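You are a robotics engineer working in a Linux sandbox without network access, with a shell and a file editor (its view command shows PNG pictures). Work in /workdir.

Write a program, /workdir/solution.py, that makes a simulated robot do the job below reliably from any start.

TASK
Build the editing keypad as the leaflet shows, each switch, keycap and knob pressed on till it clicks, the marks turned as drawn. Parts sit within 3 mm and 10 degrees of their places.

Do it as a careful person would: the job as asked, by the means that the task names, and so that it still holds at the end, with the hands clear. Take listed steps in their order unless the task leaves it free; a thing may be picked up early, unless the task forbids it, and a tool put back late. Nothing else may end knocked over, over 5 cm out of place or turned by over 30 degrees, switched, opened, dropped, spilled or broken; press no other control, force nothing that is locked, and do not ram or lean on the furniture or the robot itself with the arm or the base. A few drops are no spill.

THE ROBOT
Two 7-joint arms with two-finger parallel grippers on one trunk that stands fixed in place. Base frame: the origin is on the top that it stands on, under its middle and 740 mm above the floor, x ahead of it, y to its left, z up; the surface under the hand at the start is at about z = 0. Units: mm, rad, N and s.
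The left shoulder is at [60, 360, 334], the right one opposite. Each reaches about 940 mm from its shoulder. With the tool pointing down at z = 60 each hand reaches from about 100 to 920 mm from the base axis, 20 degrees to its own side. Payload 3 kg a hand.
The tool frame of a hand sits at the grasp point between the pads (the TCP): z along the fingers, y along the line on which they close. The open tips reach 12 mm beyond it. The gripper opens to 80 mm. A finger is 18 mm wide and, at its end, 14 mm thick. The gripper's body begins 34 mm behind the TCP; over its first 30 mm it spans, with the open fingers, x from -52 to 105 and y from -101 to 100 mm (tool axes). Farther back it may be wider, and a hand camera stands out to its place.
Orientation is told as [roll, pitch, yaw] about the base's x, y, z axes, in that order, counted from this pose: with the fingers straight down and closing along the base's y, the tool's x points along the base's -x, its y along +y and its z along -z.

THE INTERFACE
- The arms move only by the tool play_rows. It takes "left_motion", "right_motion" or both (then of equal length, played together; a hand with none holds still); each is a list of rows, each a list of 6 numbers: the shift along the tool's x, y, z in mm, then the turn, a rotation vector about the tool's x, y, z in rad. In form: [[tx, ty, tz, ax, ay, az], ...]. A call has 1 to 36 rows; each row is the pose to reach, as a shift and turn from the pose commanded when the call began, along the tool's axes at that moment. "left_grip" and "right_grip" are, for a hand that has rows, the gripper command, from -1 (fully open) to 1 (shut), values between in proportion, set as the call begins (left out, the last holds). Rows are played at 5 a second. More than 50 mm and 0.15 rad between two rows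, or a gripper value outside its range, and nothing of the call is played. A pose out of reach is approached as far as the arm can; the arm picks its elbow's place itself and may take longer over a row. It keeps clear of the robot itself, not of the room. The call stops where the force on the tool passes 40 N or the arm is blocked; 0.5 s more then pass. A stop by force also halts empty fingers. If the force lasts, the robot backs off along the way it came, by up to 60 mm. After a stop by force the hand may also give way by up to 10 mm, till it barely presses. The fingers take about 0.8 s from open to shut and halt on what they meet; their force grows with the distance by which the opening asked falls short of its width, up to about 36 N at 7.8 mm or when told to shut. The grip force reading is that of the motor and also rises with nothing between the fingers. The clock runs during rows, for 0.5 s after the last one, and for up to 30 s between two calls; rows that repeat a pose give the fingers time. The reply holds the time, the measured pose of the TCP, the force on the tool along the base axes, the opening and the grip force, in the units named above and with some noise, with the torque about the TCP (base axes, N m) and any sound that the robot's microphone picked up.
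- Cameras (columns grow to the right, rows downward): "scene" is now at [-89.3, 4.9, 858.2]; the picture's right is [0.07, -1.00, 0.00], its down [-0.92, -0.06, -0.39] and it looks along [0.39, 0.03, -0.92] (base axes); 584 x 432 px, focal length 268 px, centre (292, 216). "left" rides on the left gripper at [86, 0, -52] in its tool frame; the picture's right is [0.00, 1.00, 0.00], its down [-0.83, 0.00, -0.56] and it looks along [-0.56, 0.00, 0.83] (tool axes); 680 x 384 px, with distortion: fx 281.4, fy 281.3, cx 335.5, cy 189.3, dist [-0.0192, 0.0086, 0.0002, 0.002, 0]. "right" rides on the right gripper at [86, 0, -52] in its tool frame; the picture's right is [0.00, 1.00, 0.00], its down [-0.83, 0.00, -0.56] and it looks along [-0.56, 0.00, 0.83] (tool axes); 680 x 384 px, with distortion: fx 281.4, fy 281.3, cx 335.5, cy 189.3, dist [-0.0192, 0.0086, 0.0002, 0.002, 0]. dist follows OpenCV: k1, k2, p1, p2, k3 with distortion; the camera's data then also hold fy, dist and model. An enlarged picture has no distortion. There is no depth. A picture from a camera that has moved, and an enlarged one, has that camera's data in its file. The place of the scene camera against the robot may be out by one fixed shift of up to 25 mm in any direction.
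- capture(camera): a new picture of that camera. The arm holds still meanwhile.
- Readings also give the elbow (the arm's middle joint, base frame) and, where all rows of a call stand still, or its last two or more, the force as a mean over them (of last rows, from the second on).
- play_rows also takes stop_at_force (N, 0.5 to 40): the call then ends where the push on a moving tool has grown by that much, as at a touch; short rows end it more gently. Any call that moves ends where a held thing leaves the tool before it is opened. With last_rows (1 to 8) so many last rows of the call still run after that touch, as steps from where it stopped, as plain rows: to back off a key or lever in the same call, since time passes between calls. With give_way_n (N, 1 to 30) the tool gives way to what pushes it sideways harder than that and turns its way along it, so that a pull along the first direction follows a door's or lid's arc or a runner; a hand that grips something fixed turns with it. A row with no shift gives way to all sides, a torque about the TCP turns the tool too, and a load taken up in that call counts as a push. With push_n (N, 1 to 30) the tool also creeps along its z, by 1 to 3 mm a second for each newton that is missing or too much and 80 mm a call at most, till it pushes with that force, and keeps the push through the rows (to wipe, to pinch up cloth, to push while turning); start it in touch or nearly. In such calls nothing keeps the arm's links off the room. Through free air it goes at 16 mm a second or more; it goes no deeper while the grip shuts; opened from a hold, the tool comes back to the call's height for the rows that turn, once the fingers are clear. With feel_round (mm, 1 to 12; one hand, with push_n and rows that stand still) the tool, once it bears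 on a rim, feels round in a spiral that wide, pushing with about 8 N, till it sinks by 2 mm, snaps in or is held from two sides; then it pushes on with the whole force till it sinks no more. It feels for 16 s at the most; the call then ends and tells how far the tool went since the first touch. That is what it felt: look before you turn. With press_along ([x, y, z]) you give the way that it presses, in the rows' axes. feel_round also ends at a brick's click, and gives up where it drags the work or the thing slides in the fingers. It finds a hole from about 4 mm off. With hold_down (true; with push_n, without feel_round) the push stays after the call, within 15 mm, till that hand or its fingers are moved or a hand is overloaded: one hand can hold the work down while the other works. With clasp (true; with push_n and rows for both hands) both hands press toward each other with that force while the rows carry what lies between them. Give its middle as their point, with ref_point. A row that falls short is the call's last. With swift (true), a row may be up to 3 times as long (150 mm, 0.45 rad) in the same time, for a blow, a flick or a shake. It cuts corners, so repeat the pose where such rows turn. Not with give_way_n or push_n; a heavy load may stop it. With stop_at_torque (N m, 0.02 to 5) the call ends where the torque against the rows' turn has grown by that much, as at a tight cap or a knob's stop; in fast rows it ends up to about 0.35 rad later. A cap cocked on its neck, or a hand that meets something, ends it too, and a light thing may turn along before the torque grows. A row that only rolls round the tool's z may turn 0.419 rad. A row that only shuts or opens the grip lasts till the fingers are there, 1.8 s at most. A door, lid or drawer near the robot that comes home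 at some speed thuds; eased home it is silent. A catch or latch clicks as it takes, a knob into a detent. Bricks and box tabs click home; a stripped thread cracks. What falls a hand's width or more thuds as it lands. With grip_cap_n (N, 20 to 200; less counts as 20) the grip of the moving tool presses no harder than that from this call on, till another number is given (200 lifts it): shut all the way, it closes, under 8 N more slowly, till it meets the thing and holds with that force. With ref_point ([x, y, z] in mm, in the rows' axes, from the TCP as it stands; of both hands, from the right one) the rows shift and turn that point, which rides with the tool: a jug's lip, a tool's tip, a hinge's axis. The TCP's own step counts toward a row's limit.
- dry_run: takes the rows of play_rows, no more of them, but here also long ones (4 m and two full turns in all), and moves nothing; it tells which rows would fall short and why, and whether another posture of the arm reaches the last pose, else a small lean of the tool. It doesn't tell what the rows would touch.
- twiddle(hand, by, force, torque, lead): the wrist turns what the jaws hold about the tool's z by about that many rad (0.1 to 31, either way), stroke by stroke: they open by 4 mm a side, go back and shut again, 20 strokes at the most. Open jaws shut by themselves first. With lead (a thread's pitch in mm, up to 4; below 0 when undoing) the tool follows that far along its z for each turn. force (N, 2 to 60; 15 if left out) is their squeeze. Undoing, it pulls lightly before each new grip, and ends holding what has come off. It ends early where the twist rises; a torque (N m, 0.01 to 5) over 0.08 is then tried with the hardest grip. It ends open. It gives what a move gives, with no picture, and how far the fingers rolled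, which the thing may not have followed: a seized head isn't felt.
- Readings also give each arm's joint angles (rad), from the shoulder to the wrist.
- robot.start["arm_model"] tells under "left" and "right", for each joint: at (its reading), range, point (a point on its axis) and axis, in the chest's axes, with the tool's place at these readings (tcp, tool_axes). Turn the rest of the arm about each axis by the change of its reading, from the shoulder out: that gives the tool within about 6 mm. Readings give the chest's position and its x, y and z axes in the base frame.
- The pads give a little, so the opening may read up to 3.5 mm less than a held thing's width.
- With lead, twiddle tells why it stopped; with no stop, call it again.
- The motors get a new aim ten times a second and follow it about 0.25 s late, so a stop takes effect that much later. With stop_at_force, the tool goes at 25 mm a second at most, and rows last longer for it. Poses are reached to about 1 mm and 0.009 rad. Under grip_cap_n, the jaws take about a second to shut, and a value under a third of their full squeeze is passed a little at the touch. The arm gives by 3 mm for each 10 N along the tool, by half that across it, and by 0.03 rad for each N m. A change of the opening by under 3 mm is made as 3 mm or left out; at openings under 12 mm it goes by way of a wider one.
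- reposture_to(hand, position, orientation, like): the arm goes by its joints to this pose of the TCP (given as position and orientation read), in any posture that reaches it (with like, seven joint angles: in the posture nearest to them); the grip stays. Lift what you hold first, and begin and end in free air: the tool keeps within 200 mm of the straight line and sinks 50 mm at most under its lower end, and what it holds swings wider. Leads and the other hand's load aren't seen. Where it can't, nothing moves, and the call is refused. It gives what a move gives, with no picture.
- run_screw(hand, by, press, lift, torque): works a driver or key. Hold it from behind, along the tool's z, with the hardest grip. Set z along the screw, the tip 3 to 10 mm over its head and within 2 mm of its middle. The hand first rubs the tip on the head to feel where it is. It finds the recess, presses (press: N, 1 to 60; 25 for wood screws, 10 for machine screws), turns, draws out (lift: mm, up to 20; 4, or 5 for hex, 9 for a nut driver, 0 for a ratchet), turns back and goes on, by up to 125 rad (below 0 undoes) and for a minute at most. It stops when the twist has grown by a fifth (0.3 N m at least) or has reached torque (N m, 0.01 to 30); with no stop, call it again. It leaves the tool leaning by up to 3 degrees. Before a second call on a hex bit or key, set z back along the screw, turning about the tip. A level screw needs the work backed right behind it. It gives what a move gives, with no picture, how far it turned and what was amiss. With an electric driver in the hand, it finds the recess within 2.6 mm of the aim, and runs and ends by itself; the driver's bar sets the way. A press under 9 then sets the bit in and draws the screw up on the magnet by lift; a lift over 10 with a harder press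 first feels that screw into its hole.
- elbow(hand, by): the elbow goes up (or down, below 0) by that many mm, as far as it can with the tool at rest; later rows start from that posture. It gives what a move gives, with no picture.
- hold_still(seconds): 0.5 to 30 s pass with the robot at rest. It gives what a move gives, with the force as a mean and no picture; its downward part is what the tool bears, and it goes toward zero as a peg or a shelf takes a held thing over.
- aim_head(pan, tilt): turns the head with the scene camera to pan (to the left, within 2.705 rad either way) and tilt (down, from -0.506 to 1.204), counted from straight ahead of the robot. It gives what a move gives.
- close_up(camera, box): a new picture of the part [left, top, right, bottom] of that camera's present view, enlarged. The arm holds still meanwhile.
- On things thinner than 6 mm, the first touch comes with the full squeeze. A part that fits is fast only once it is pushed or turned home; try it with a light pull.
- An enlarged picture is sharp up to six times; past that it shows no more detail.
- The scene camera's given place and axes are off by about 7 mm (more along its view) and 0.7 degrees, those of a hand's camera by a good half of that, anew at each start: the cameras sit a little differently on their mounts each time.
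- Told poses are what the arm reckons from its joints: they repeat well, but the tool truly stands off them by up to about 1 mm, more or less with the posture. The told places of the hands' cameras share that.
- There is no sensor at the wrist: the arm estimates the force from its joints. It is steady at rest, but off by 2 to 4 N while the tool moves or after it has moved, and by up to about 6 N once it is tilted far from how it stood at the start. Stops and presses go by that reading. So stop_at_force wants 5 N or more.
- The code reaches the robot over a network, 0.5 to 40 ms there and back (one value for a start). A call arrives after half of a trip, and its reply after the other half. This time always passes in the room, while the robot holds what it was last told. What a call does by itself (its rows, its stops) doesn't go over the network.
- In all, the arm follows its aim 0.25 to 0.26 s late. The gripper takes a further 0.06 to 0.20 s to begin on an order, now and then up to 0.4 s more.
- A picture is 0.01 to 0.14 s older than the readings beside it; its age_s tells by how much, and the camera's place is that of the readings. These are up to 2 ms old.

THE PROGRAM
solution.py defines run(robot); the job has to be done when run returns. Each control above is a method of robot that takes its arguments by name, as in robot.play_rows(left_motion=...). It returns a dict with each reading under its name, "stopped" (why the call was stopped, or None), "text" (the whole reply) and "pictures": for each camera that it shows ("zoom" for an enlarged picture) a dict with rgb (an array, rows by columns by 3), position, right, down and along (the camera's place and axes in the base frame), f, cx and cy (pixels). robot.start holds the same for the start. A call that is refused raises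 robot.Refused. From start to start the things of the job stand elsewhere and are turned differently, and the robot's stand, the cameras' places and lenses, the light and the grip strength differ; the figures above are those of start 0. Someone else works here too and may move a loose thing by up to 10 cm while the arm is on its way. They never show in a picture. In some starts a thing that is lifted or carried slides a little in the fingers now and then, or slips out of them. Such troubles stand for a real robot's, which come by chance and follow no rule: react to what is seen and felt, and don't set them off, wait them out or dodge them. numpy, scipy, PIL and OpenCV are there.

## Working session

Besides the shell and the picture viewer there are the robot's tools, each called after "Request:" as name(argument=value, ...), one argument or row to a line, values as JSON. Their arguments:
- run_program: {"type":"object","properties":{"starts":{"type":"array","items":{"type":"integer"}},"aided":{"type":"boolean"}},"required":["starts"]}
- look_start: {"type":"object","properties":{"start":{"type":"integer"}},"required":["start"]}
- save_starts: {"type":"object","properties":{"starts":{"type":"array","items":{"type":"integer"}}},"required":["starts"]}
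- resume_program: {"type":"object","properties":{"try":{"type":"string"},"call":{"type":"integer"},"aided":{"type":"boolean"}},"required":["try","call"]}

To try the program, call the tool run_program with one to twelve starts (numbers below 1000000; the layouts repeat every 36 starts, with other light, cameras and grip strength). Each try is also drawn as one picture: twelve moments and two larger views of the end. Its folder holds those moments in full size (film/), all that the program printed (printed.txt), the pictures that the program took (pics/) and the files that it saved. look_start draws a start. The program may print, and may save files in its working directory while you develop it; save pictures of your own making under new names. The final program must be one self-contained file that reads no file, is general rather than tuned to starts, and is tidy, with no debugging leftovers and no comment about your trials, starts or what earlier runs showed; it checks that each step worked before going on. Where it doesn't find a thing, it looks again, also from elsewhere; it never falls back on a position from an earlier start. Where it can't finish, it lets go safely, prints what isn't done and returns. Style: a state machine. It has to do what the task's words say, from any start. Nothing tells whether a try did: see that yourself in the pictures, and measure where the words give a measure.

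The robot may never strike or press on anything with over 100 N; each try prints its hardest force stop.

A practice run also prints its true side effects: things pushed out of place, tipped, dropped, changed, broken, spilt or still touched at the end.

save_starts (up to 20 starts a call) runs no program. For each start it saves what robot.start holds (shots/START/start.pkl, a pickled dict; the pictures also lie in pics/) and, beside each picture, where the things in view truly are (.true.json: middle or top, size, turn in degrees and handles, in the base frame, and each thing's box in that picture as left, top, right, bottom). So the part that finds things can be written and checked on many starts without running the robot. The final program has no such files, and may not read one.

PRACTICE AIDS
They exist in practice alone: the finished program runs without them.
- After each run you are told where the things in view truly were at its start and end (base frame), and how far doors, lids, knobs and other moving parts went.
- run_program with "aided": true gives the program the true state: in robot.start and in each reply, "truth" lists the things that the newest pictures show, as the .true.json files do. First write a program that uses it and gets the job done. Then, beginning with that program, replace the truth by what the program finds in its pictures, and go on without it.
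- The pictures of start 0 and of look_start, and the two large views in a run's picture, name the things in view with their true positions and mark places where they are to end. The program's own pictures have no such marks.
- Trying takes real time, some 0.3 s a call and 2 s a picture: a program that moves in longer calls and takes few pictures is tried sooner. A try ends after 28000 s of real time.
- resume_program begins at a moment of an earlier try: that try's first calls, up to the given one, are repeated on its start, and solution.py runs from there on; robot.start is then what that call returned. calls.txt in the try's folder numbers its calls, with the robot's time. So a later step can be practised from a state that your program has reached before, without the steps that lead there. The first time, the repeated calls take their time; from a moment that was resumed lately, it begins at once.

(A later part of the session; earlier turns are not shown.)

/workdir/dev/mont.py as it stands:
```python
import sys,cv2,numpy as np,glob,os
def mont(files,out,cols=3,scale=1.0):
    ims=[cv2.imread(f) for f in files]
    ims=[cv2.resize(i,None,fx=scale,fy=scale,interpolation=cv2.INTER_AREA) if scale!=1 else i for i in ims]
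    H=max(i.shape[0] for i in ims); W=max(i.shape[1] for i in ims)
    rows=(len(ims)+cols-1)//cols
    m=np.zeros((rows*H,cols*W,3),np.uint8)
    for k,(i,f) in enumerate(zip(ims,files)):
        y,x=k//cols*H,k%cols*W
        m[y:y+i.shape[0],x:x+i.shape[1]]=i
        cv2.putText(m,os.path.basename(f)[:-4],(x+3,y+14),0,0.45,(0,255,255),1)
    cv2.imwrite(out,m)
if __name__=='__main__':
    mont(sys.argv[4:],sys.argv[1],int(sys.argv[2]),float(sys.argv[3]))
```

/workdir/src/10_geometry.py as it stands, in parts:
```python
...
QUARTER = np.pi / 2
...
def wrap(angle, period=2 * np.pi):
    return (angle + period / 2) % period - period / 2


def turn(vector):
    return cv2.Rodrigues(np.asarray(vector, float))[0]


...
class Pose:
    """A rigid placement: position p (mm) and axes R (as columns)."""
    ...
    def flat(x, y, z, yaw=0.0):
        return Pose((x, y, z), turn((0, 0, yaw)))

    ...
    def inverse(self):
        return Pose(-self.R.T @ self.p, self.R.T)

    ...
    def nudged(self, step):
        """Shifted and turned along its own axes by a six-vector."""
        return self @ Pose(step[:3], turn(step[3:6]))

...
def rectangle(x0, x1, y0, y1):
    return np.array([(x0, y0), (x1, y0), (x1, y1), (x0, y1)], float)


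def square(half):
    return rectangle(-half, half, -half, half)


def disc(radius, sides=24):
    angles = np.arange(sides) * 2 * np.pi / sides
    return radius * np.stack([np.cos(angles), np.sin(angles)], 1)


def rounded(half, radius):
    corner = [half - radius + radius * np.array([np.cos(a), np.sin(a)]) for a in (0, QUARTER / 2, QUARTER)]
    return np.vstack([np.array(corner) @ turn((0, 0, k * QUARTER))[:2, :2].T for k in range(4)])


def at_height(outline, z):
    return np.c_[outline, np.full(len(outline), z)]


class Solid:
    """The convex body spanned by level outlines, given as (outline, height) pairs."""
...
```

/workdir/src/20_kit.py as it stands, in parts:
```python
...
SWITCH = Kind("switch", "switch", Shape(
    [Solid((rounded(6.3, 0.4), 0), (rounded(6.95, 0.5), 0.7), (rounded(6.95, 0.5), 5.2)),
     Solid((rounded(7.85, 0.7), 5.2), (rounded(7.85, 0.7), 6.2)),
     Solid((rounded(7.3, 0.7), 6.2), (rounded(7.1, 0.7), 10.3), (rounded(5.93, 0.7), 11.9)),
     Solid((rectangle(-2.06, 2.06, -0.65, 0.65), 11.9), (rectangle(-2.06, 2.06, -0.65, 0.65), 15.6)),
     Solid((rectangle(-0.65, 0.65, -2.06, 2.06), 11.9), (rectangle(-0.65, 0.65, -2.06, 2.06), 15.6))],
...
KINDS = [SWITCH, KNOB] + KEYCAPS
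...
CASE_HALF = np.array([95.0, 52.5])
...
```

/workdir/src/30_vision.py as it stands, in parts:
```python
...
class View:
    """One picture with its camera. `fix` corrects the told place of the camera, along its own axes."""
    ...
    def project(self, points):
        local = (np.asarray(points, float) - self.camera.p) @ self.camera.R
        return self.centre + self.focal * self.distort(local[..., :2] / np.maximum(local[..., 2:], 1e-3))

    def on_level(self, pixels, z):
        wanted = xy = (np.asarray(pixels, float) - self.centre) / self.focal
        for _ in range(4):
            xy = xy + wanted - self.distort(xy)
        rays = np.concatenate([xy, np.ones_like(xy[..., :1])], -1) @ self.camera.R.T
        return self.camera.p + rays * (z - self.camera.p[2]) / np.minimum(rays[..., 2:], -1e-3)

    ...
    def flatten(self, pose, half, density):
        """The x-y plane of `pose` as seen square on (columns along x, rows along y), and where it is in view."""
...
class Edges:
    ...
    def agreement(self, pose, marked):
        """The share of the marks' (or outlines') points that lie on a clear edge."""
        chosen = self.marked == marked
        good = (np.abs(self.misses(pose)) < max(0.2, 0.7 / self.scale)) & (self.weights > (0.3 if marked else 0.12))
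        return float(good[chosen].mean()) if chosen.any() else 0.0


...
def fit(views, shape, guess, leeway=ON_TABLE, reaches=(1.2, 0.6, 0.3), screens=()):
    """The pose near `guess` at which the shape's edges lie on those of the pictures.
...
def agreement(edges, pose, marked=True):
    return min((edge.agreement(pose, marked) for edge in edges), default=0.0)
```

Request:
run_program(
  starts=[11,12,13,14,15,16,17,18,19],
  aided=true,
)

```text
start 11: the program ran to its end; ended at 6 s after 19 calls; force stops 0; side effects: none; picture: runs/013_start11/film.png
truly, at the start (base frame, mm): keypad case middle [188.0, -76.0, 19.0], turned 88.0 degrees; white keycap middle [450.0, -158.0, 5.0], turned -7.0 degrees; green keycap middle [268.0, 86.0, 5.0], turned 46.0 degrees; yellow keycap middle [427.0, 22.0, 5.0], turned -109.0 degrees; key switch middle [110.0, 213.0, 8.0], turned 9.0 degrees; black keycap middle [397.0, -220.0, 5.0], turned 111.0 degrees; key switch middle [281.0, -35.0, 8.0], turned 8.0 degrees; purple keycap middle [363.0, -117.0, 5.0], turned 170.0 degrees; key switch middle [433.0, 134.0, 8.0], turned -15.0 degrees; red keycap middle [506.0, -221.0, 5.0], turned 162.0 degrees; blue keycap middle [416.0, -259.0, 5.0], turned -108.0 degrees; pink keycap middle [463.0, -93.0, 5.0], turned -20.0 degrees; key switch middle [307.0, -190.0, 8.0], turned -22.0 degrees; orange keycap middle [73.0, -183.0, 5.0], turned -59.0 degrees; knurled knob middle [382.0, -12.0, 9.0], turned -120.0 degrees; knurled knob middle [240.0, -260.0, 9.0], turned -4.0 degrees
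truly, at the end (base frame, mm): keypad case middle [188.0, -76.0, 19.0], turned 88.0 degrees; white keycap middle [450.0, -158.0, 5.0], turned -7.0 degrees; green keycap middle [268.0, 86.0, 5.0], turned 46.0 degrees; yellow keycap middle [427.0, 22.0, 5.0], turned -109.0 degrees; key switch middle [110.0, 213.0, 8.0], turned 9.0 degrees; black keycap middle [397.0, -220.0, 5.0], turned 111.0 degrees; purple keycap middle [363.0, -117.0, 5.0], turned 170.0 degrees; key switch middle [433.0, 134.0, 8.0], turned -15.0 degrees; red keycap middle [506.0, -221.0, 5.0], turned 162.0 degrees; key switch middle [150.0, 266.0, 8.0], turned 24.0 degrees; blue keycap middle [416.0, -259.0, 5.0], turned -108.0 degrees; pink keycap middle [463.0, -93.0, 5.0], turned -20.0 degrees; orange keycap middle [73.0, -183.0, 5.0], turned -59.0 degrees; knurled knob middle [382.0, -12.0, 9.0], turned -120.0 degrees; knurled knob middle [240.0, -260.0, 9.0], turned -4.0 degrees
None

start 12: the program ran to its end; ended at 6 s after 16 calls; force stops 0; side effects: none; picture: runs/013_start12/film.png
truly, at the start (base frame, mm): keypad case middle [139.0, 194.0, 19.0], turned -111.0 degrees; key switch middle [355.0, 394.0, 8.0], turned -64.0 degrees; white keycap middle [397.0, -143.0, 5.0], turned -11.0 degrees; green keycap middle [272.0, -66.0, 5.0], turned 52.0 degrees; black keycap middle [206.0, -58.0, 5.0], turned -129.0 degrees; purple keycap middle [186.0, -162.0, 5.0], turned 115.0 degrees; red keycap middle [257.0, -130.0, 5.0], turned -42.0 degrees; blue keycap middle [269.0, 114.0, 5.0], turned 66.0 degrees; pink keycap middle [36.0, -117.0, 5.0], turned -104.0 degrees; orange keycap middle [5.0, 90.0, 5.0], turned 42.0 degrees; knurled knob middle [296.0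, 235.0, 9.0], turned -18.0 degrees; knurled knob middle [349.0, 190.0, 9.0], turned -149.0 degrees; leaflet middle [497.0, 145.0, 133.0], turned -90.0 degrees
truly, at the end (base frame, mm): keypad case middle [139.0, 194.0, 19.0], turned -111.0 degrees; key switch middle [355.0, 394.0, 8.0], turned -64.0 degrees; white keycap middle [397.0, -143.0, 5.0], turned -11.0 degrees; yellow keycap middle [257.0, 158.0, 5.0], turned -51.0 degrees; black keycap middle [206.0, -58.0, 5.0], turned -129.0 degrees; purple keycap middle [186.0, -162.0, 5.0], turned 115.0 degrees; blue keycap middle [269.0, 114.0, 5.0], turned 66.0 degrees; pink keycap middle [36.0, -117.0, 5.0], turned -104.0 degrees; orange keycap middle [5.0, 90.0, 5.0], turned 42.0 degrees; knurled knob middle [296.0, 235.0, 9.0], turned -18.0 degrees; knurled knob middle [349.0, 190.0, 9.0], turned -149.0 degrees
None

start 13: the program ran to its end; ended at 6 s after 16 calls; force stops 0; side effects: none; picture: runs/013_start13/film.png
truly, at the start (base frame, mm): keypad case middle [216.0, 152.0, 19.0], turned -82.0 degrees; green keycap middle [405.0, -142.0, 5.0], turned 167.0 degrees; purple keycap middle [377.0, 81.0, 5.0], turned 116.0 degrees; key switch middle [415.0, 253.0, 8.0], turned -70.0 degrees; pink keycap middle [33.0, -184.0, 5.0], turned -176.0 degrees; knurled knob middle [312.0, 198.0, 9.0], turned 178.0 degrees; knurled knob middle [106.0, -18.0, 9.0], turned -20.0 degrees; leaflet middle [545.0, 263.0, 133.0], turned -92.0 degrees
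truly, at the end (base frame, mm): keypad case middle [216.0, 152.0, 19.0], turned -82.0 degrees; green keycap middle [405.0, -142.0, 5.0], turned 167.0 degrees; purple keycap middle [377.0, 81.0, 5.0], turned 116.0 degrees; key switch middle [415.0, 253.0, 8.0], turned -70.0 degrees; pink keycap middle [33.0, -184.0, 5.0], turned -176.0 degrees; knurled knob middle [312.0, 198.0, 9.0], turned 178.0 degrees; knurled knob middle [106.0, -18.0, 9.0], turned -20.0 degrees
None

start 14: the program ran to its end; ended at 6 s after 16 calls; force stops 0; side effects: none; picture: runs/013_start14/film.png
truly, at the start (base frame, mm): keypad case middle [340.0, 118.0, 19.0], turned -168.0 degrees; green keycap middle [426.0, -115.0, 5.0], turned -132.0 degrees; black keycap middle [414.0, -34.0, 5.0], turned 71.0 degrees; pink keycap middle [267.0, -79.0, 5.0], turned -14.0 degrees; knurled knob middle [249.0, 246.0, 9.0], turned -17.0 degrees; knurled knob middle [366.0, -100.0, 9.0], turned -134.0 degrees; leaflet middle [576.0, 84.0, 133.0], turned -92.0 degrees
truly, at the end (base frame, mm): keypad case middle [340.0, 118.0, 19.0], turned -168.0 degrees; green keycap middle [426.0, -115.0, 5.0], turned -132.0 degrees; black keycap middle [414.0, -34.0, 5.0], turned 71.0 degrees; red keycap middle [252.0, -222.0, 5.0], turned 169.0 degrees; blue keycap middle [211.0, -31.0, 5.0], turned 178.0 degrees; knurled knob middle [249.0, 246.0, 9.0], turned -17.0 degrees; knurled knob middle [366.0, -100.0, 9.0], turned -134.0 degrees
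None

start 15: the program ran to its end; ended at 6 s after 16 calls; force stops 0; side effects: none; picture: runs/013_start15/film.png
truly, at the start (base frame, mm): keypad case middle [302.0, 64.0, 19.0], turned -105.0 degrees; white keycap middle [396.0, -256.0, 5.0], turned 31.0 degrees; red keycap middle [417.0, -150.0, 5.0], turned 160.0 degrees; orange keycap middle [305.0, -231.0, 5.0], turned -117.0 degrees; knurled knob middle [441.0, 280.0, 9.0], turned -120.0 degrees; knurled knob middle [252.0, -80.0, 9.0], turned -136.0 degrees; leaflet middle [547.0, 36.0, 133.0], turned -88.0 degrees
truly, at the end (base frame, mm): keypad case middle [302.0, 64.0, 19.0], turned -105.0 degrees; white keycap middle [396.0, -256.0, 5.0], turned 31.0 degrees; red keycap middle [417.0, -150.0, 5.0], turned 160.0 degrees; knurled knob middle [441.0, 280.0, 9.0], turned -120.0 degrees; knurled knob middle [252.0, -80.0, 9.0], turned -136.0 degrees
None

start 16: the program ran to its end; ended at 6 s after 19 calls; force stops 0; side effects: none; picture: runs/013_start16/film.png
truly, at the start (base frame, mm): keypad case middle [239.0, 6.0, 19.0], turned 6.0 degrees; white keycap middle [398.0, 37.0, 5.0], turned -35.0 degrees; green keycap middle [185.0, -179.0, 5.0], turned -136.0 degrees; key switch middle [80.0, 165.0, 8.0], turned -154.0 degrees; yellow keycap middle [323.0, -134.0, 5.0], turned -49.0 degrees; black keycap middle [177.0, 158.0, 5.0], turned -105.0 degrees; key switch middle [302.0, 454.0, 8.0], turned 17.0 degrees; purple keycap middle [406.0, -18.0, 5.0], turned -121.0 degrees; key switch middle [416.0, 248.0, 8.0], turned 153.0 degrees; red keycap middle [345.0, -174.0, 5.0], turned -71.0 degrees; blue keycap middle [267.0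, -168.0, 5.0], turned 60.0 degrees; key switch middle [77.0, 248.0, 8.0], turned -122.0 degrees; pink keycap middle [415.0, -113.0, 5.0], turned -101.0 degrees; orange keycap middle [352.0, 95.0, 5.0], turned 9.0 degrees; knurled knob middle [366.0, 343.0, 9.0], turned 108.0 degrees; knurled knob middle [235.0, -99.0, 9.0], turned 131.0 degrees
truly, at the end (base frame, mm): keypad case middle [239.0, 6.0, 19.0], turned 6.0 degrees; white keycap middle [398.0, 37.0, 5.0], turned -35.0 degrees; green keycap middle [185.0, -179.0, 5.0], turned -136.0 degrees; key switch middle [80.0, 165.0, 8.0], turned -154.0 degrees; yellow keycap middle [323.0, -134.0, 5.0], turned -49.0 degrees; black keycap middle [177.0, 158.0, 5.0], turned -105.0 degrees; key switch middle [302.0, 454.0, 8.0], turned 17.0 degrees; purple keycap middle [406.0, -18.0, 5.0], turned -121.0 degrees; key switch middle [416.0, 248.0, 8.0], turned 153.0 degrees; red keycap middle [345.0, -174.0, 5.0], turned -71.0 degrees; blue keycap middle [267.0, -168.0, 5.0], turned 60.0 degrees; key switch middle [77.0, 248.0, 8.0], turned -122.0 degrees; pink keycap middle [415.0, -113.0, 5.0], turned -101.0 degrees; orange keycap middle [352.0, 95.0, 5.0], turned 9.0 degrees; knurled knob middle [366.0, 343.0, 9.0], turned 108.0 degrees; knurled knob middle [235.0, -99.0, 9.0], turned 131.0 degrees
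None

start 17: the program ran to its end; ended at 6 s after 19 calls; force stops 0; side effects: none; picture: runs/013_start17/film.png
truly, at the start (base frame, mm): keypad case middle [225.0, 112.0, 19.0], turned -86.0 degrees; white keycap middle [361.0, 199.0, 5.0], turned -138.0 degrees; key switch middle [68.0, 164.0, 8.0], turned -168.0 degrees; green keycap middle [324.0, -85.0, 5.0], turned -147.0 degrees; yellow keycap middle [301.0, -136.0, 5.0], turned -69.0 degrees; black keycap middle [464.0, -65.0, 5.0], turned -9.0 degrees; purple keycap middle [339.0, 53.0, 5.0], turned -171.0 degrees; key switch middle [516.0, 401.0, 8.0], turned 93.0 degrees; red keycap middle [430.0, 40.0, 5.0], turned 64.0 degrees; blue keycap middle [207.0, -226.0, 5.0], turned 88.0 degrees; pink keycap middle [385.0, -106.0, 5.0], turned 93.0 degrees; orange keycap middle [298.0, -213.0, 5.0], turned 8.0 degrees; knurled knob middle [185.0, 330.0, 9.0], turned -135.0 degrees; knurled knob middle [346.0, -147.0, 9.0], turned -96.0 degrees; leaflet middle [595.0, 90.0, 133.0], turned -89.0 degrees
truly, at the end (base frame, mm): keypad case middle [225.0, 112.0, 19.0], turned -86.0 degrees; white keycap middle [361.0, 199.0, 5.0], turned -138.0 degrees; key switch middle [68.0, 164.0, 8.0], turned -168.0 degrees; green keycap middle [324.0, -85.0, 5.0], turned -147.0 degrees; yellow keycap middle [301.0, -136.0, 5.0], turned -69.0 degrees; black keycap middle [464.0, -65.0, 5.0], turned -9.0 degrees; purple keycap middle [339.0, 53.0, 5.0], turned -171.0 degrees; key switch middle [516.0, 401.0, 8.0], turned 93.0 degrees; red keycap middle [430.0, 40.0, 5.0], turned 64.0 degrees; blue keycap middle [207.0, -226.0, 5.0], turned 88.0 degrees; pink keycap middle [385.0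, -106.0, 5.0], turned 93.0 degrees; orange keycap middle [298.0, -213.0, 5.0], turned 8.0 degrees; knurled knob middle [185.0, 330.0, 9.0], turned -135.0 degrees; knurled knob middle [346.0, -147.0, 9.0], turned -96.0 degrees
None

start 18: the program ran to its end; ended at 7 s after 16 calls; force stops 0; side effects: none; picture: runs/013_start18/film.png
truly, at the start (base frame, mm): keypad case middle [152.0, 163.0, 19.0], turned 9.0 degrees; key switch middle [456.0, 356.0, 8.0], turned 81.0 degrees; green keycap middle [436.0, 240.0, 5.0], turned 18.0 degrees; key switch middle [498.0, 432.0, 8.0], turned 32.0 degrees; knurled knob middle [249.0, -64.0, 9.0], turned 35.0 degrees; leaflet middle [586.0, 98.0, 133.0], turned -92.0 degrees
truly, at the end (base frame, mm): keypad case middle [152.0, 163.0, 19.0], turned 9.0 degrees; key switch middle [456.0, 356.0, 8.0], turned 81.0 degrees; green keycap middle [436.0, 240.0, 5.0], turned 18.0 degrees; key switch middle [498.0, 432.0, 8.0], turned 32.0 degrees; knurled knob middle [249.0, -64.0, 9.0], turned 35.0 degrees
None

start 19: the program ran to its end; ended at 6 s after 16 calls; force stops 0; side effects: none; picture: runs/013_start19/film.png
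truly, at the start (base frame, mm): keypad case middle [284.0, 177.0, 19.0], turned -82.0 degrees; white keycap middle [456.0, 71.0, 5.0], turned 0.0 degrees; green keycap middle [418.0, -166.0, 5.0], turned -167.0 degrees; key switch middle [445.0, 318.0, 8.0], turned -24.0 degrees; key switch middle [426.0, 446.0, 8.0], turned -155.0 degrees; key switch middle [474.0, 525.0, 8.0], turned 96.0 degrees; pink keycap middle [402.0, -55.0, 5.0], turned 46.0 degrees; key switch middle [430.0, 208.0, 8.0], turned -108.0 degrees; knurled knob middle [225.0, 330.0, 9.0], turned 117.0 degrees; knurled knob middle [357.0, 12.0, 9.0], turned 127.0 degrees; leaflet middle [600.0, 222.0, 133.0], turned -91.0 degrees
truly, at the end (base frame, mm): keypad case middle [284.0, 177.0, 19.0], turned -82.0 degrees; white keycap middle [456.0, 71.0, 5.0], turned 0.0 degrees; key switch middle [445.0, 318.0, 8.0], turned -24.0 degrees; key switch middle [426.0, 446.0, 8.0], turned -155.0 degrees; key switch middle [474.0, 525.0, 8.0], turned 96.0 degrees; pink keycap middle [402.0, -55.0, 5.0], turned 46.0 degrees; key switch middle [430.0, 208.0, 8.0], turned -108.0 degrees; knurled knob middle [225.0, 330.0, 9.0], turned 117.0 degrees; knurled knob middle [357.0, 12.0, 9.0], turned 127.0 degrees
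None
```

```bash
cd /workdir && cat > dev/data.py <<'E'
import pickle,glob,numpy as np,sys
sys.path.insert(0,'dev')
exec(''.join(open(f).read() for f in sorted(glob.glob('src/*.py'))))
np.set_printoptions(precision=2,suppress=True,linewidth=170)
def survey(s):
    D=pickle.load(open(glob.glob(f'runs/01[123]_start{s}/survey.pkl')[0],'rb'))
    V=[View(list(o['pictures'].values())[0]) for o in D]
    T={}
    import json
    for t in [t for o in D for t in o['truth']]+[t for f in glob.glob(f'shots/{s}/pics/*.true.json') for t in json.load(open(f))['things']]:
        T[(t['name'],tuple(t['centre']))]=t
    return V,list(T.values())
E
cat > /tmp/a.py <<'E'
exec(open('dev/data.py').read())
ims=[]
for s in range(20):
    V,T=survey(s)
    L=[t for t in T if t['name']=='leaflet']
    parts=[t for t in T if t['name'] not in('leaflet','keypad case')]
    P=np.array([t['centre'][:2] for t in parts]); d=np.linalg.norm(P[:,None]-P,axis=2)+np.eye(len(P))*999
    c=[t for t in T if t['name']=='keypad case'][0]; C=Pose.flat(*c['centre'][:2],0,np.radians(c['yaw']))
    q=np.abs(C.inverse()(np.c_[P,P[:,0]*0])[:,:2])-CASE_HALF; dc=np.linalg.norm(np.maximum(q,0),axis=1)
    msg=''
    if L:
        l=L[0]; F=Pose.flat(*l['centre'][:2],0,np.radians(l['yaw']+90)); q=F.inverse()(np.c_[P,P[:,0]*0])
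        dl=np.linalg.norm(np.maximum(np.c_[-96-q[:,0],abs(q[:,1])-210],0),axis=1); msg=np.sort(dl)[:4].round()
        B=F@Pose((0,0,133),np.array([[0,-1,0],[-.587,0,-.81],[0.81,0,-.587]]).T)
        im,ok=V[-1].flatten(B@Pose((135,85,0)),(85,60),2.2); ims.append(im)
    print(s,len(parts),'min gap',d.min().round(),'to case',dc.min().round(),'to leaflet',msg,'x',P[:,0].min(),P[:,0].max(),'y',P[:,1].min(),P[:,1].max())
while len(ims)%4: ims.append(ims[0]*0)
cv2.imwrite('/tmp/m3.png',np.vstack([np.hstack(ims[i:i+4]) for i in range(0,len(ims),4)])[...,::-1])
E
python /tmp/a.py
```

```text
0 20 min gap 42.0 to case 47.0 to leaflet [ 94. 101. 108. 116.] x 105.0 411.0 y -242.0 362.0
1 20 min gap 54.0 to case 50.0 to leaflet [36. 46. 65. 73.] x 139.0 497.0 y -332.0 274.0
2 20 min gap 40.0 to case 33.0 to leaflet [ 49.  94. 102. 145.] x 135.0 461.0 y -172.0 531.0
3 20 min gap 47.0 to case 40.0 to leaflet [ 49.  55.  91. 100.] x 51.0 487.0 y -188.0 526.0
4 18 min gap 39.0 to case 41.0 to leaflet [45. 51. 71. 72.] x 156.0 502.0 y -105.0 469.0
5 20 min gap 43.0 to case 56.0 to leaflet [ 82.  96. 102. 109.] x 130.0 418.0 y -327.0 340.0
6 17 min gap 41.0 to case 32.0 to leaflet [49. 72. 74. 93.] x 130.0 445.0 y -108.0 350.0
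7 15 min gap 39.0 to case 79.0 to leaflet [44. 46. 46. 91.] x 62.0 538.0 y -172.0 495.0
8 20 min gap 46.0 to case 67.0 to leaflet [ 31.  60.  97. 133.] x 59.0 470.0 y -288.0 380.0
9 20 min gap 46.0 to case 35.0 to leaflet [32. 40. 51. 87.] x 106.0 503.0 y -207.0 341.0
10 20 min gap 39.0 to case 28.0 to leaflet [37. 61. 67. 79.] x 162.0 479.0 y -128.0 421.0
11 20 min gap 40.0 to case 39.0 to leaflet  x 73.0 506.0 y -260.0 300.0
12 17 min gap 39.0 to case 43.0 to leaflet [52. 60. 75. 78.] x 5.0 397.0 y -162.0 394.0
13 20 min gap 39.0 to case 43.0 to leaflet [34. 66. 85. 96.] x -6.0 415.0 y -184.0 338.0
14 20 min gap 50.0 to case 42.0 to leaflet [ 47.  62.  77. 107.] x 88.0 426.0 y -289.0 364.0
15 19 min gap 49.0 to case 44.0 to leaflet [ 38.  40. 100. 125.] x 27.0 441.0 y -268.0 330.0
16 19 min gap 46.0 to case 36.0 to leaflet  x 77.0 416.0 y -179.0 454.0
17 20 min gap 42.0 to case 48.0 to leaflet [ 38.  61.  70. 102.] x 68.0 516.0 y -226.0 407.0
18 18 min gap 39.0 to case 50.0 to leaflet [ 59.  61.  91. 121.] x 148.0 498.0 y -113.0 432.0
19 19 min gap 49.0 to case 33.0 to leaflet [45. 61. 74. 83.] x 168.0 474.0 y -166.0 525.0[ WARN:0@0.752] global loadsave.cpp:1063 imwrite_ Unsupported depth image for selected encoder is fallbacked to CV_8U.
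```

View /tmp/m3.png

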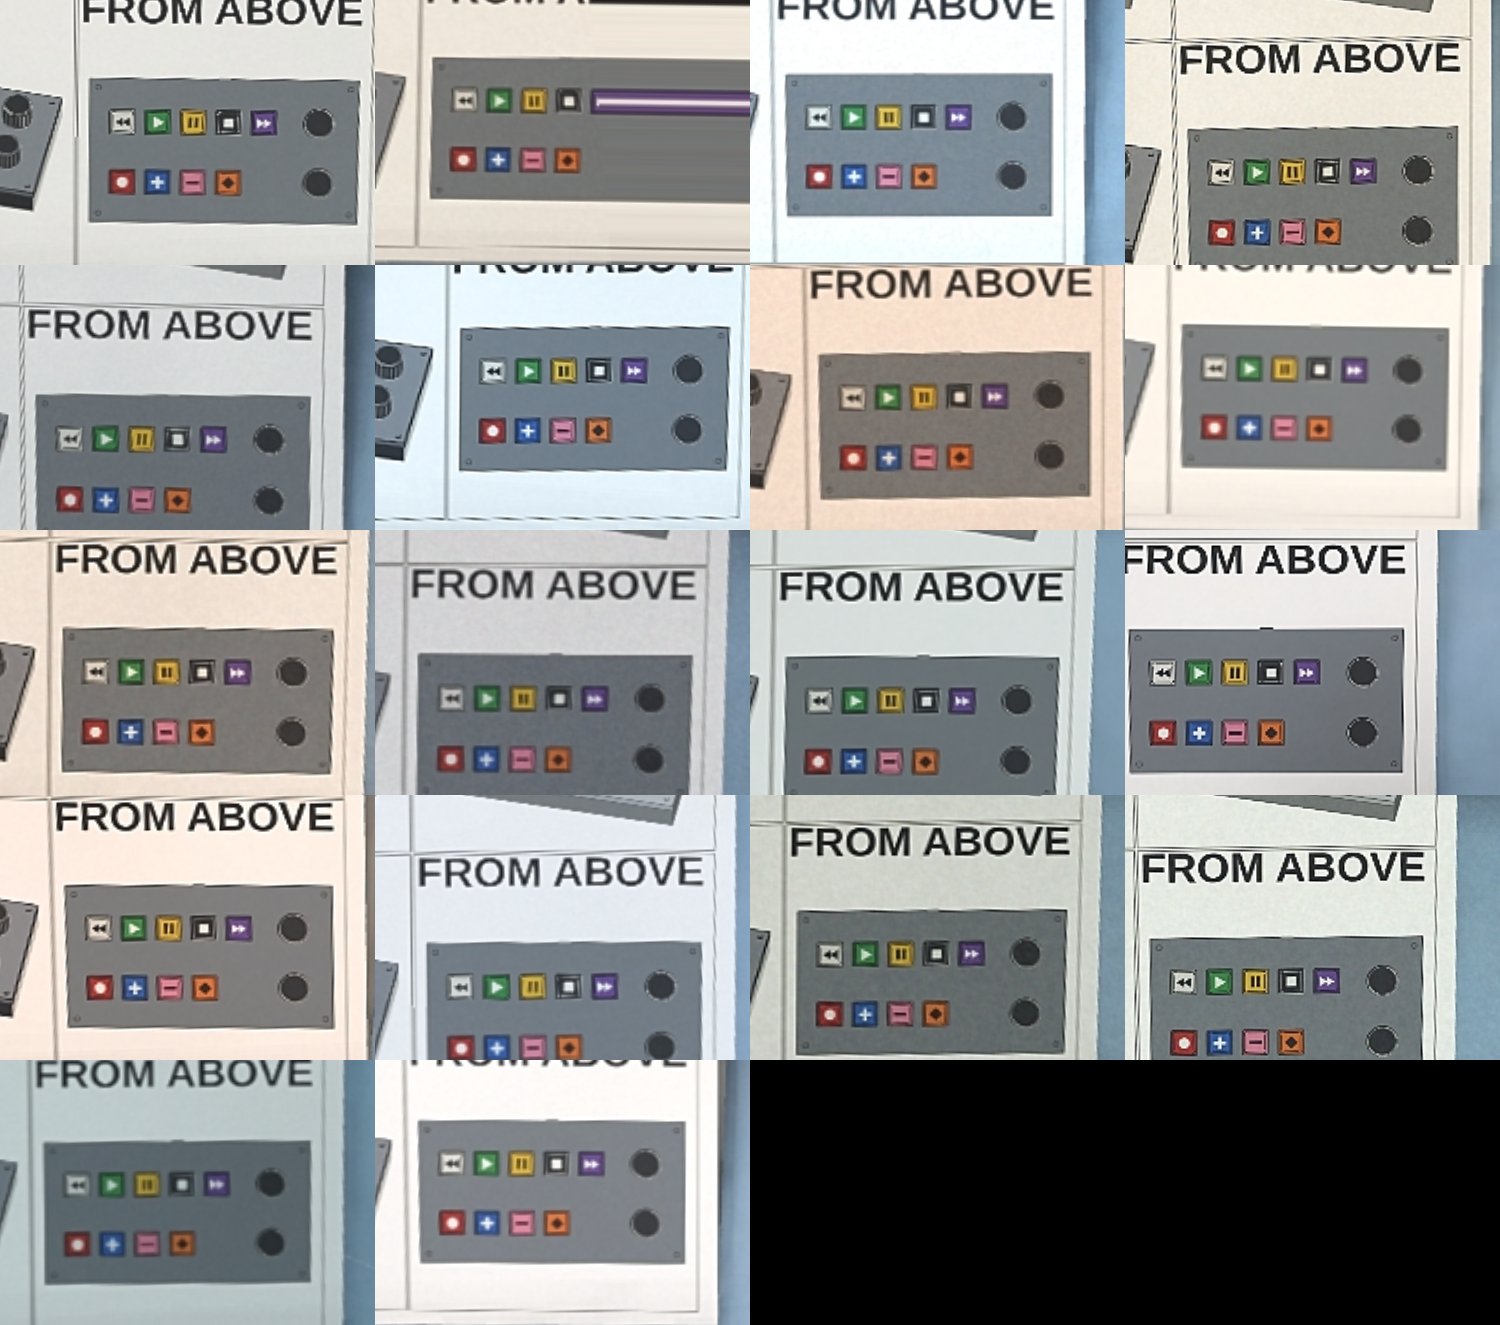

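```bash
cd /workdir && cat > /tmp/a.py <<'E'
exec(open('dev/data.py').read())
# gather rectified patches per kind, by truth (scene error removed by a local search on the mark)
D=1.5; n=10
yy,xx=np.mgrid[-n:n+1,-n:n+1]/D; W=np.hypot(xx,yy)<=6.8
def mask(kind,yaw):
    big=np.zeros((8*(2*n+1),)*2,np.uint8)
    for m in kind.shape.marks:
        p=Pose.flat(0,0,0,yaw)(m)[:,:2]*D*8+8*n+3.5
        cv2.fillPoly(big,[np.round(p*16).astype(np.int32)],255,shift=4)
    return cv2.GaussianBlur(cv2.resize(big,(2*n+1,)*2,interpolation=cv2.INTER_AREA)/255.,(0,0),.6)
K={k.name:k for k in KINDS}; K['key switch']=SWITCH
res={}; pats={}
for s in range(20):
    V,T=survey(s)
    for t in T:
        if t['name'] not in K: continue
        k=K[t['name']]; P=Pose.flat(*t['centre'][:2],k.face,np.radians(t['yaw']))
        v=max(V[1:],key=lambda v:np.min(np.r_[v.project(P.p),v.size-v.project(P.p)]))
        im,ok=v.flatten(P,36,D); m=mask(k,0)[W]; m0=m-m.mean()
        win=np.lib.stride_tricks.sliding_window_view(im,(2*n+1,2*n+1),(0,1))[...,W]
        cov=win@m0/(m0@m0); r2=(cov**2).sum(-1)*(m0@m0)/(win.var(-1).sum(-1)*W.sum()+2000)*(cov@k.shape.contrast>25)
        i,j=np.unravel_index(r2.argmax(),r2.shape); body=win[i,j].mean(-1)-cov[i,j]*m.mean()
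        res.setdefault(k.name,[]).append(np.r_[r2[i,j],body,body+cov[i,j],np.median(im.reshape(-1,3),0)])
        pats.setdefault(k.name,[]).append(im[i:i+2*n+1,j:j+2*n+1])
for k,r in res.items():
    r=np.array(r); print(k,len(r),'r2',np.percentile(r[:,0],[0,10,50]),np.median(r[:,1:],0).round(), np.log(r[:,1:7]+20).std(0))
im=np.hstack([np.vstack([cv2.resize(np.median(p,0),None,fx=6,fy=6,interpolation=cv2.INTER_CUBIC),cv2.resize(np.repeat(mask(K[k],0)[...,None]*255,3,2),None,fx=6,fy=6,interpolation=cv2.INTER_CUBIC)]) for k,p in pats.items()])
cv2.imwrite('/tmp/m3.png',np.clip(im[...,::-1],0,255).astype(np.uint8))
E
python /tmp/a.py
```

```text
white keycap 20 r2 [0.81 0.84 0.87] [226. 228. 227.  66.  69.  71. 137. 167. 181.] [0.08 0.06 0.07 0.19 0.18 0.18]
green keycap 20 r2 [0.88 0.89 0.92] [ 76. 148.  91. 255. 253. 255. 143. 163. 181.] [0.09 0.09 0.11 0.06 0.04 0.05]
purple keycap 20 r2 [0.79 0.84 0.91] [116.  86. 157. 249. 252. 253. 143. 165. 182.] [0.1  0.09 0.09 0.06 0.05 0.03]
red keycap 20 r2 [0.9  0.92 0.95] [180.  62.  60. 246. 243. 240. 138. 160. 177.] [0.11 0.13 0.14 0.06 0.05 0.05]
pink keycap 20 r2 [0.81 0.83 0.89] [229. 150. 174.  80.  50.  63. 143. 164. 179.] [0.08 0.09 0.1  0.17 0.14 0.15]
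orange keycap 20 r2 [0.88 0.89 0.92] [218. 126.  61.  60.  46.  42. 135. 158. 179.] [0.15 0.17 0.16 0.12 0.15 0.18]
switch 165 r2 [0.18 0.73 0.78] [190. 200. 201.  53. 139. 133. 136. 160. 176.] [0.2  0.2  0.2  0.17 0.21 0.21]
yellow keycap 20 r2 [0.77 0.81 0.87] [231. 197.  72.  74.  61.  24. 138. 160. 175.] [0.11 0.11 0.1  0.23 0.2  0.15]
black keycap 20 r2 [0.92 0.92 0.95] [ 52.  54.  56. 248. 250. 247. 140. 165. 181.] [0.12 0.1  0.11 0.05 0.04 0.04]
blue keycap 20 r2 [0.83 0.86 0.91] [ 60. 108. 183. 255. 255. 251. 137. 163. 176.] [0.12 0.1  0.09 0.07 0.05 0.03]
```

View /tmp/m3.png

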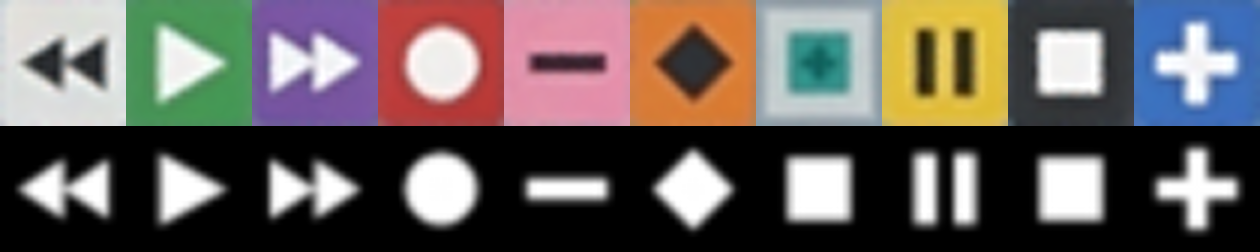

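```bash
cd /workdir && cat > src/20_kit.py <<'E'
# ---------------------------------------------------------------- the kit

DARKER, LIGHTER, TEAL = np.full(3, -0.58), np.full(3, 0.58), np.array([-0.95, -0.2, -0.2])


class Shape:
    """What a camera sees of a thing: convex solids, and flat marks (counter-clockwise outlines)
    with the way the colour changes on entering them."""

    def __init__(self, solids=(), marks=(), contrast=DARKER, spacing=0.5):
        self.solids, self.marks, self.contrast, self.spacing = list(solids), list(marks), contrast, spacing


class Kind:
    """A kind of part: its shape, the turn after which it looks the same, and the colours of body and mark."""

    def __init__(self, name, group, shape, period, colours):
        self.name, self.group, self.shape, self.period = name, group, shape, period
        self.colours = np.array(colours, float)
        self.face, self.top, self.width, self.tips = SIZES[group]


# Heights over the underside of a part's marked face and its top, its width, and where the finger tips hold it.
SIZES = {"switch": (12.0, 15.7, 15.7, 7.8), "keycap": (10.5, 10.5, 18.0, 2.0), "knob": (17.8, 17.8, 22.6, 4.0)}
WHITE, INK = (245, 245, 245), (65, 58, 55)


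def keycap(name, colours, quarters, *marks):
    body = Solid((rounded(9, 1.2), 0), (rounded(9, 1.2), 3), (rounded(7.5, 1.9), 9.9), (rounded(6.8, 1.4), 10.5))
    marks = [at_height(np.array(mark, float), 10.5) for mark in marks]
    shape = Shape([body], marks, LIGHTER if colours[1] is WHITE else DARKER)
    return Kind(name + " keycap", "keycap", shape, quarters * QUARTER, colours)


ARROWS = [np.array([(x, -3.27), (x + 5, 0), (x, 3.27)]) for x in (-5, 0)]
PLUS = [np.array([(4.45, -1.14), (4.45, 1.14), (1.14, 1.14)]) @ turn((0, 0, k * QUARTER))[:2, :2].T for k in range(4)]
# The keycaps in the leaflet's order, with their marks as drawn when the shafts are on the right.
KEYCAPS = [
    keycap("white", ((226, 228, 227), INK), 4, *[-arrow for arrow in ARROWS]),
    keycap("green", ((76, 148, 91), WHITE), 4, [(-3.2, -4.3), (4.5, 0), (-3.2, 4.3)]),
    keycap("yellow", ((231, 197, 72), INK), 2, rectangle(1, 3.4, -3.9, 3.9), rectangle(-3.4, -1, -3.9, 3.9)),
    keycap("black", ((52, 54, 56), WHITE), 1, square(3.47)),
    keycap("purple", ((116, 86, 157), WHITE), 4, *ARROWS),
    keycap("red", ((180, 62, 60), WHITE), 1, disc(3.97)),
    keycap("blue", ((60, 108, 183), WHITE), 1, np.vstack(PLUS)),
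    keycap("pink", ((229, 150, 174), INK), 2, rectangle(-4.45, 4.45, -1.14, 1.14)),
    keycap("orange", ((218, 126, 61), INK), 1, disc(4.5, 4)),
]
SWITCH = Kind("switch", "switch", Shape(
    [Solid((rounded(6.3, 0.4), 0), (rounded(6.95, 0.5), 0.7), (rounded(6.95, 0.5), 5.2)),
     Solid((rounded(7.85, 0.7), 5.2), (rounded(7.85, 0.7), 6.2)),
     Solid((rounded(7.3, 0.7), 6.2), (rounded(7.1, 0.7), 10.3), (rounded(5.93, 0.7), 11.9)),
     Solid((rectangle(-2.06, 2.06, -0.65, 0.65), 11.9), (rectangle(-2.06, 2.06, -0.65, 0.65), 15.6)),
     Solid((rectangle(-0.65, 0.65, -2.06, 2.06), 11.9), (rectangle(-0.65, 0.65, -2.06, 2.06), 15.6))],
    [at_height(square(3.47), 12.0)], TEAL), QUARTER, ((190, 200, 201), (53, 139, 133)))
KNOB = Kind("knob", "knob", Shape(
    [Solid((disc(10.4), 0), (disc(11.2), 1), (disc(11.4), 15.5), (disc(11), 16.7), (disc(10.05), 17.8))]),
    None, ((45, 47, 52), (45, 47, 52)))
KINDS = [SWITCH, KNOB] + KEYCAPS

# The case's frame lies on the table under its middle, x toward the shafts, y toward the longer row.
CASE_HALF = np.array([95.0, 52.5])
PLATE_Z, SHAFT_Z = 24.0, 38.0
SOCKETS = np.array([(-72 + 25 * i, y) for y, count in ((22, 5), (-22, 4)) for i in range(count)], float)
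SHAFTS = np.array([(68, 22), (68, -22)], float)
SOCKET_HALF = 7.18

# The leaflet's frame lies on the table at the middle of its foot, x toward its back.
LEAFLET_HALF, LEAFLET_DEPTH, LEAFLET_HEIGHT = 210.0, 192.0, 265.0


E
cat > src/40_finding.py <<'E'


# ---------------------------------------------------------------- finding things

class Part:
    """A loose part as last seen."""

    def __init__(self, kind, pose, score):
        self.kind, self.pose, self.score = kind, pose, score


class MarkBank:
    """The marks of all kinds at all turns, as small pictures to compare with."""

    DENSITY, HALF, LEVEL = 1.5, 10, 11.0

    def __init__(self):
        size = 2 * self.HALF + 1
        self.window = np.hypot(*(np.mgrid[:size, :size] - self.HALF)) <= 6.8 * self.DENSITY
        self.entries = [(kind, yaw) for kind in KINDS if kind.shape.marks
                        for yaw in np.arange(0, kind.period - 0.01, np.radians(10))]
        masks = []
        for kind, yaw in self.entries:
            mask = np.zeros((8 * size, 8 * size), np.uint8)
            for mark in kind.shape.marks:
                corners = 8 * (Pose.flat(0, 0, 0, yaw)(mark)[:, :2] * self.DENSITY + self.HALF) + 3.5
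                cv2.fillPoly(mask, [np.round(16 * corners).astype(np.int32)], 255, shift=4)
            mask = cv2.resize(mask, (size, size), interpolation=cv2.INTER_AREA) / np.float32(255)
            masks.append(cv2.GaussianBlur(mask, (0, 0), 0.6)[self.window])
        self.shares = np.mean(masks, 1)
        self.masks = np.array(masks) - self.shares[:, None]
        self.colours = np.log(np.array([kind.colours for kind, _ in self.entries]) + 30)

    def match(self, patch):
        """The best (score, kind, yaw, offset in pixels) for a patch somewhat larger than a mark."""
        size = 2 * self.HALF + 1
        windows = np.lib.stride_tricks.sliding_window_view(patch, (size, size), (0, 1))[..., self.window]
        power = (self.masks ** 2).sum(1)
        step = (windows @ self.masks.T / power).swapaxes(2, 3)
        explained = (step ** 2).sum(3) * power / ((windows.var(3).sum(2) + 60) * self.window.sum())[..., None]
        body = windows.mean(3)[:, :, None] - step * self.shares[:, None]
        odd = np.log(np.maximum(np.stack([body, body + step], 3), 0) + 30) - self.colours
        hue = odd - odd.mean(4, keepdims=True)
        mismatch = (((odd[..., 0, :] - odd[..., 1, :]).mean(3) / 0.9) ** 2 + (hue[..., 0, :] ** 2).sum(3) / 0.55 ** 2
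                    + ((hue[..., 0, :] - hue[..., 1, :]) ** 2).sum(3) / 0.7 ** 2)
        scores = explained * np.exp(-mismatch)
        row, column, entry = np.unravel_index(scores.argmax(), scores.shape)
        return (float(scores.max()), *self.entries[entry], np.array([column, row]) - (len(scores) - 1) / 2)


MARKS = MarkBank()


def blobs(view, centre, half):
    """The table round `centre` as seen square on, its colour without the things on it, and the
    pixels (column, row) of spots that stand out from it."""
    image, seen = view.flatten(Pose((*centre[:2], MARKS.LEVEL)), half, MARKS.DENSITY)
    ground = cv2.medianBlur(np.clip(image, 0, 255).astype(np.uint8), 75).astype(np.float32)
    odd = np.minimum(np.linalg.norm(np.log((image + 20) / (ground + 20)), axis=2), 0.5) * seen
    odd = cv2.GaussianBlur(odd.astype(np.float32), (0, 0), 5 * MARKS.DENSITY)
    whole = cv2.erode(seen.astype(np.uint8), np.ones((31, 31), np.uint8), borderValue=0) > 0
    peaks = (odd == cv2.dilate(odd, np.ones((25, 25), np.uint8))) & (odd > 0.12) & whole
    return image, ground, np.argwhere(peaks)[:, ::-1]


def find_parts(view, centre, half):
    """The parts that stand upright on the table within `half` of `centre`."""
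    image, ground, spots = blobs(view, centre, np.add(half, 16))
    middle = (np.array(image.shape[1::-1]) - 1) / 2
    parts = []

    def standing(pixel, height, yaw):
        seen_at = np.r_[centre[:2] + (pixel - middle) / MARKS.DENSITY, MARKS.LEVEL]
        return Pose.flat(*view.on_level(view.project(seen_at), height)[:2], 0, yaw)

    for spot in spots:
        patch = cv2.getRectSubPix(image, (2 * MARKS.HALF + 19,) * 2, tuple(spot.astype(float)))
        score, kind, yaw, offset = MARKS.match(patch)
        if score > 0.45:
            parts.append(Part(kind, settle(view, kind, standing(spot + offset, kind.face, yaw)), score))
        elif np.percentile(patch[10:-10, 10:-10].mean(2), 90) < 0.65 * ground[spot[1], spot[0]].mean():
            pose, edges = fit([view], KNOB.shape, standing(spot, KNOB.top / 2, 0), reaches=(4, 2, 1, 0.5))
            if agreement(edges, pose, False) > 0.55:
                parts.append(Part(KNOB, pose, agreement(edges, pose, False)))
    return distinct(parts)


def settle(view, kind, guess):
    """Fits a part's edges; where its mark leaves the turn in doubt, the outline decides."""
    turns = (0.0, -0.35, 0.35, 0.7) if kind.period == QUARTER else (0.0,)
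    fits = [fit([view], kind.shape, guess.nudged((0, 0, 0, 0, 0, yaw))) for yaw in turns]
    return max(fits, key=lambda f: agreement(f[1], f[0]) + agreement(f[1], f[0], False))[0]


def distinct(parts):
    kept = []
    for part in sorted(parts, key=lambda part: -part.score):
        if all(np.linalg.norm(part.pose.p[:2] - other.pose.p[:2]) > 13 for other in kept):
            kept.append(part)
    return kept


def footprint(view, z=0.0):
    """Middle and half size of the piece of table that a view shows."""
    corners = view.on_level(rectangle(0, view.size[0], 0, view.size[1]), z)[:, :2]
    low, high = np.maximum(corners.min(0), TABLE_AREA[0]), np.minimum(corners.max(0), TABLE_AREA[1])
    return (low + high) / 2, np.maximum((high - low) / 2, 1)


TABLE_AREA = np.array([(-100.0, -560.0), (680.0, 680.0)])
E
cat > /tmp/a.py <<'E'
exec(open('dev/data.py').read())
import time
from collections import Counter
for s in range(20):
    V,T=survey(s); t0=time.time()
    P=distinct([p for v in V[1:-1] for p in find_parts(v,*footprint(v))])
    TT=[t for t in T if t['name'] not in('leaflet','keypad case')]
    tp=np.array([t['centre'][:2] for t in TT]); pp=np.array([p.pose.p[:2] for p in P])
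    d=np.linalg.norm(tp[:,None]-pp,axis=2); ok=d.min(1)<36; A=np.c_[pp[d.argmin(1)][ok],np.ones(ok.sum())]
    for _ in range(3):
        M=np.linalg.lstsq(A,tp[ok],rcond=None)[0]; q=np.c_[pp,np.ones(len(pp))]@M
        d=np.linalg.norm(tp[:,None]-q,axis=2); ok=d.min(1)<12; A=np.c_[pp[d.argmin(1)][ok],np.ones(ok.sum())]
    bad=[];ye=[]
    for t,row in zip(TT,d):
        p=P[row.argmin()]
        if row.min()>6 or p.kind.name.split()[-1] not in t['name'] or (p.kind.group=='keycap' and p.kind.name!=t['name']): bad.append((t['name'],t['centre'][:2]))
        elif p.kind.period: ye.append(abs(np.degrees(wrap(p.pose.yaw-np.radians(t['yaw']),p.kind.period))))
    c=Counter(p.kind.group for p in P)
    extra=[(p.kind.name,*map(int,q[i]),round(p.score,2)) for i,p in enumerate(P) if d[:,i].min()>6]
    print(s,f'{time.time()-t0:.1f}s',c['switch'],c['keycap'],c['knob'],'yawerr',np.sort(ye)[-2:].round(),'minscore',round(min(P[i].score for i in d.argmin(1)),2),'miss',bad,'extra',extra)
E
python /tmp/a.py
```

```text
0 6.8s 9 11 2 yawerr [2. 3.] minscore 0.54 miss [] extra [('white keycap', 38, -294, 0.48), ('white keycap', 37, 292, 0.48)]
1 4.5s 8 9 2 yawerr [5. 5.] minscore 0.47 miss [('yellow keycap', [366.0, -22.0]), ('key switch', [310.0, 58.0])] extra [('white keycap', 38, 294, 0.5)]
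2 5.9s 8 10 2 yawerr [  5. 119.] minscore 0.65 miss [('key switch', [220.0, 326.0])] extra [('blue keycap', 563, 77, 0.51)]
3 4.6s 9 12 2 yawerr [3. 4.] minscore 0.69 miss [] extra [('green keycap', 579, 52, 0.54), ('white keycap', 36, -295, 0.51), ('white keycap', 37, 293, 0.5)]
4 5.0s 8 14 1 yawerr [  4. 117.] minscore 0.48 miss [] extra [('green keycap', 584, 134, 0.69), ('white keycap', 38, -292, 0.56), ('blue keycap', 549, 130, 0.47), ('white keycap', 36, 293, 0.47), ('purple keycap', 585, 83, 0.46)]
5 6.5s 9 10 2 yawerr [4. 4.] minscore 0.7 miss [] extra [('white keycap', 39, 293, 0.47)]
6 5.3s 4 12 1 yawerr [  2. 117.] minscore 0.49 miss [('key switch', [399.0, 329.0]), ('key switch', [344.0, 350.0]), ('key switch', [301.0, 349.0])] extra [('white keycap', 37, -294, 0.54), ('white keycap', 38, 292, 0.5), ('red keycap', 554, 76, 0.46)]
7 6.5s 3 9 2 yawerr [2. 4.] minscore 0.62 miss [('green keycap', [538.0, -72.0]), ('yellow keycap', [389.0, 307.0]), ('key switch', [419.0, 495.0])] extra [('white keycap', 40, -291, 0.58), ('blue keycap', 562, 83, 0.5)]
8 5.1s 8 11 2 yawerr [5. 5.] minscore 0.52 miss [('key switch', [216.0, 380.0])] extra [('green keycap', 587, -45, 0.58), ('white keycap', 37, 293, 0.51)]
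9 6.8s 8 13 2 yawerr [  4. 115.] minscore 0.49 miss [('key switch', [494.0, 282.0])] extra [('green keycap', 599, -74, 0.69), ('white keycap', 37, 294, 0.51), ('blue keycap', 564, -71, 0.5), ('purple keycap', 599, -125, 0.49)]
10 5.8s 8 12 2 yawerr [  2. 119.] minscore 0.63 miss [('key switch', [175.0, 359.0])] extra [('green keycap', 577, -109, 0.57), ('white keycap', 35, 294, 0.51), ('white keycap', 39, -291, 0.51)]
11 4.3s 7 11 2 yawerr [1. 3.] minscore 0.6 miss [('pink keycap', [463.0, -93.0]), ('key switch', [336.0, 265.0]), ('key switch', [269.0, 202.0])] extra [('blue keycap', 563, -79, 0.52), ('white keycap', 39, 294, 0.47), ('red keycap', 564, -62, 0.46)]
12 4.8s 3 12 3 yawerr [2. 2.] minscore 0.73 miss [('key switch', [355.0, 394.0]), ('key switch', [204.0, 328.0]), ('key switch', [273.0, 368.0])] extra [('knob', 541, 261, 0.56), ('green keycap', 480, 43, 0.55), ('white keycap', 37, -292, 0.55), ('white keycap', 37, 294, 0.52)]
13 6.6s 8 12 2 yawerr [3. 3.] minscore 0.65 miss [('key switch', [215.0, 338.0])] extra [('white keycap', 38, -295, 0.55), ('green keycap', 528, 173, 0.54), ('white keycap', 38, 294, 0.5)]
14 5.4s 8 13 2 yawerr [4. 6.] minscore 0.63 miss [('key switch', [276.0, 345.0])] extra [('green keycap', 561, -19, 0.64), ('blue keycap', 526, -18, 0.48), ('white keycap', 37, 293, 0.46), ('purple keycap', 559, -70, 0.45)]
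15 7.6s 8 12 3 yawerr [  4. 121.] minscore 0.7 miss [] extra [('knob', 593, 132, 0.73), ('white keycap', 37, 293, 0.52), ('green keycap', 538, -76, 0.51), ('white keycap', 37, -294, 0.5)]
16 6.0s 9 10 2 yawerr [  2. 119.] minscore 0.75 miss [('pink keycap', [415.0, -113.0])] extra [('switch', 219, 100, 0.79), ('green keycap', 580, -61, 0.59), ('white keycap', 36, -295, 0.51)]
17 5.8s 9 12 2 yawerr [  4. 120.] minscore 0.66 miss [] extra [('white keycap', 36, -294, 0.57), ('green keycap', 586, -17, 0.56), ('white keycap', 37, 294, 0.5)]
18 6.6s 4 13 1 yawerr [  3. 121.] minscore 0.58 miss [('key switch', [456.0, 356.0]), ('key switch', [498.0, 432.0]), ('key switch', [241.0, 299.0]), ('key switch', [196.0, 367.0])] extra [('green keycap', 571, -4, 0.69), ('white keycap', 38, -293, 0.52), ('blue keycap', 537, -4, 0.49), ('purple keycap', 570, -56, 0.48)]
19 5.9s 2 9 2 yawerr [0. 1.] minscore 0.78 miss [('key switch', [445.0, 318.0]), ('key switch', [426.0, 446.0]), ('key switch', [474.0, 525.0]), ('pink keycap', [402.0, -55.0]), ('key switch', [357.0, 415.0]), ('key switch', [266.0, 304.0]), ('yellow keycap', [383.0, 131.0]), ('key switch', [396.0, 274.0])] extra [('white keycap', 38, -292, 0.55), ('blue keycap', 554, 124, 0.49)]
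```

```bash
cd /workdir && python dev/mont.py /tmp/m2.png 3 1 runs/012_start7/pics/004_scene.png runs/013_start18/pics/004_scene.png runs/013_start19/pics/004_scene.png runs/012_start7/pics/006_zoom.png runs/013_start18/pics/006_zoom.png runs/013_start19/pics/006_zoom.png
```

```text
(no output)
```

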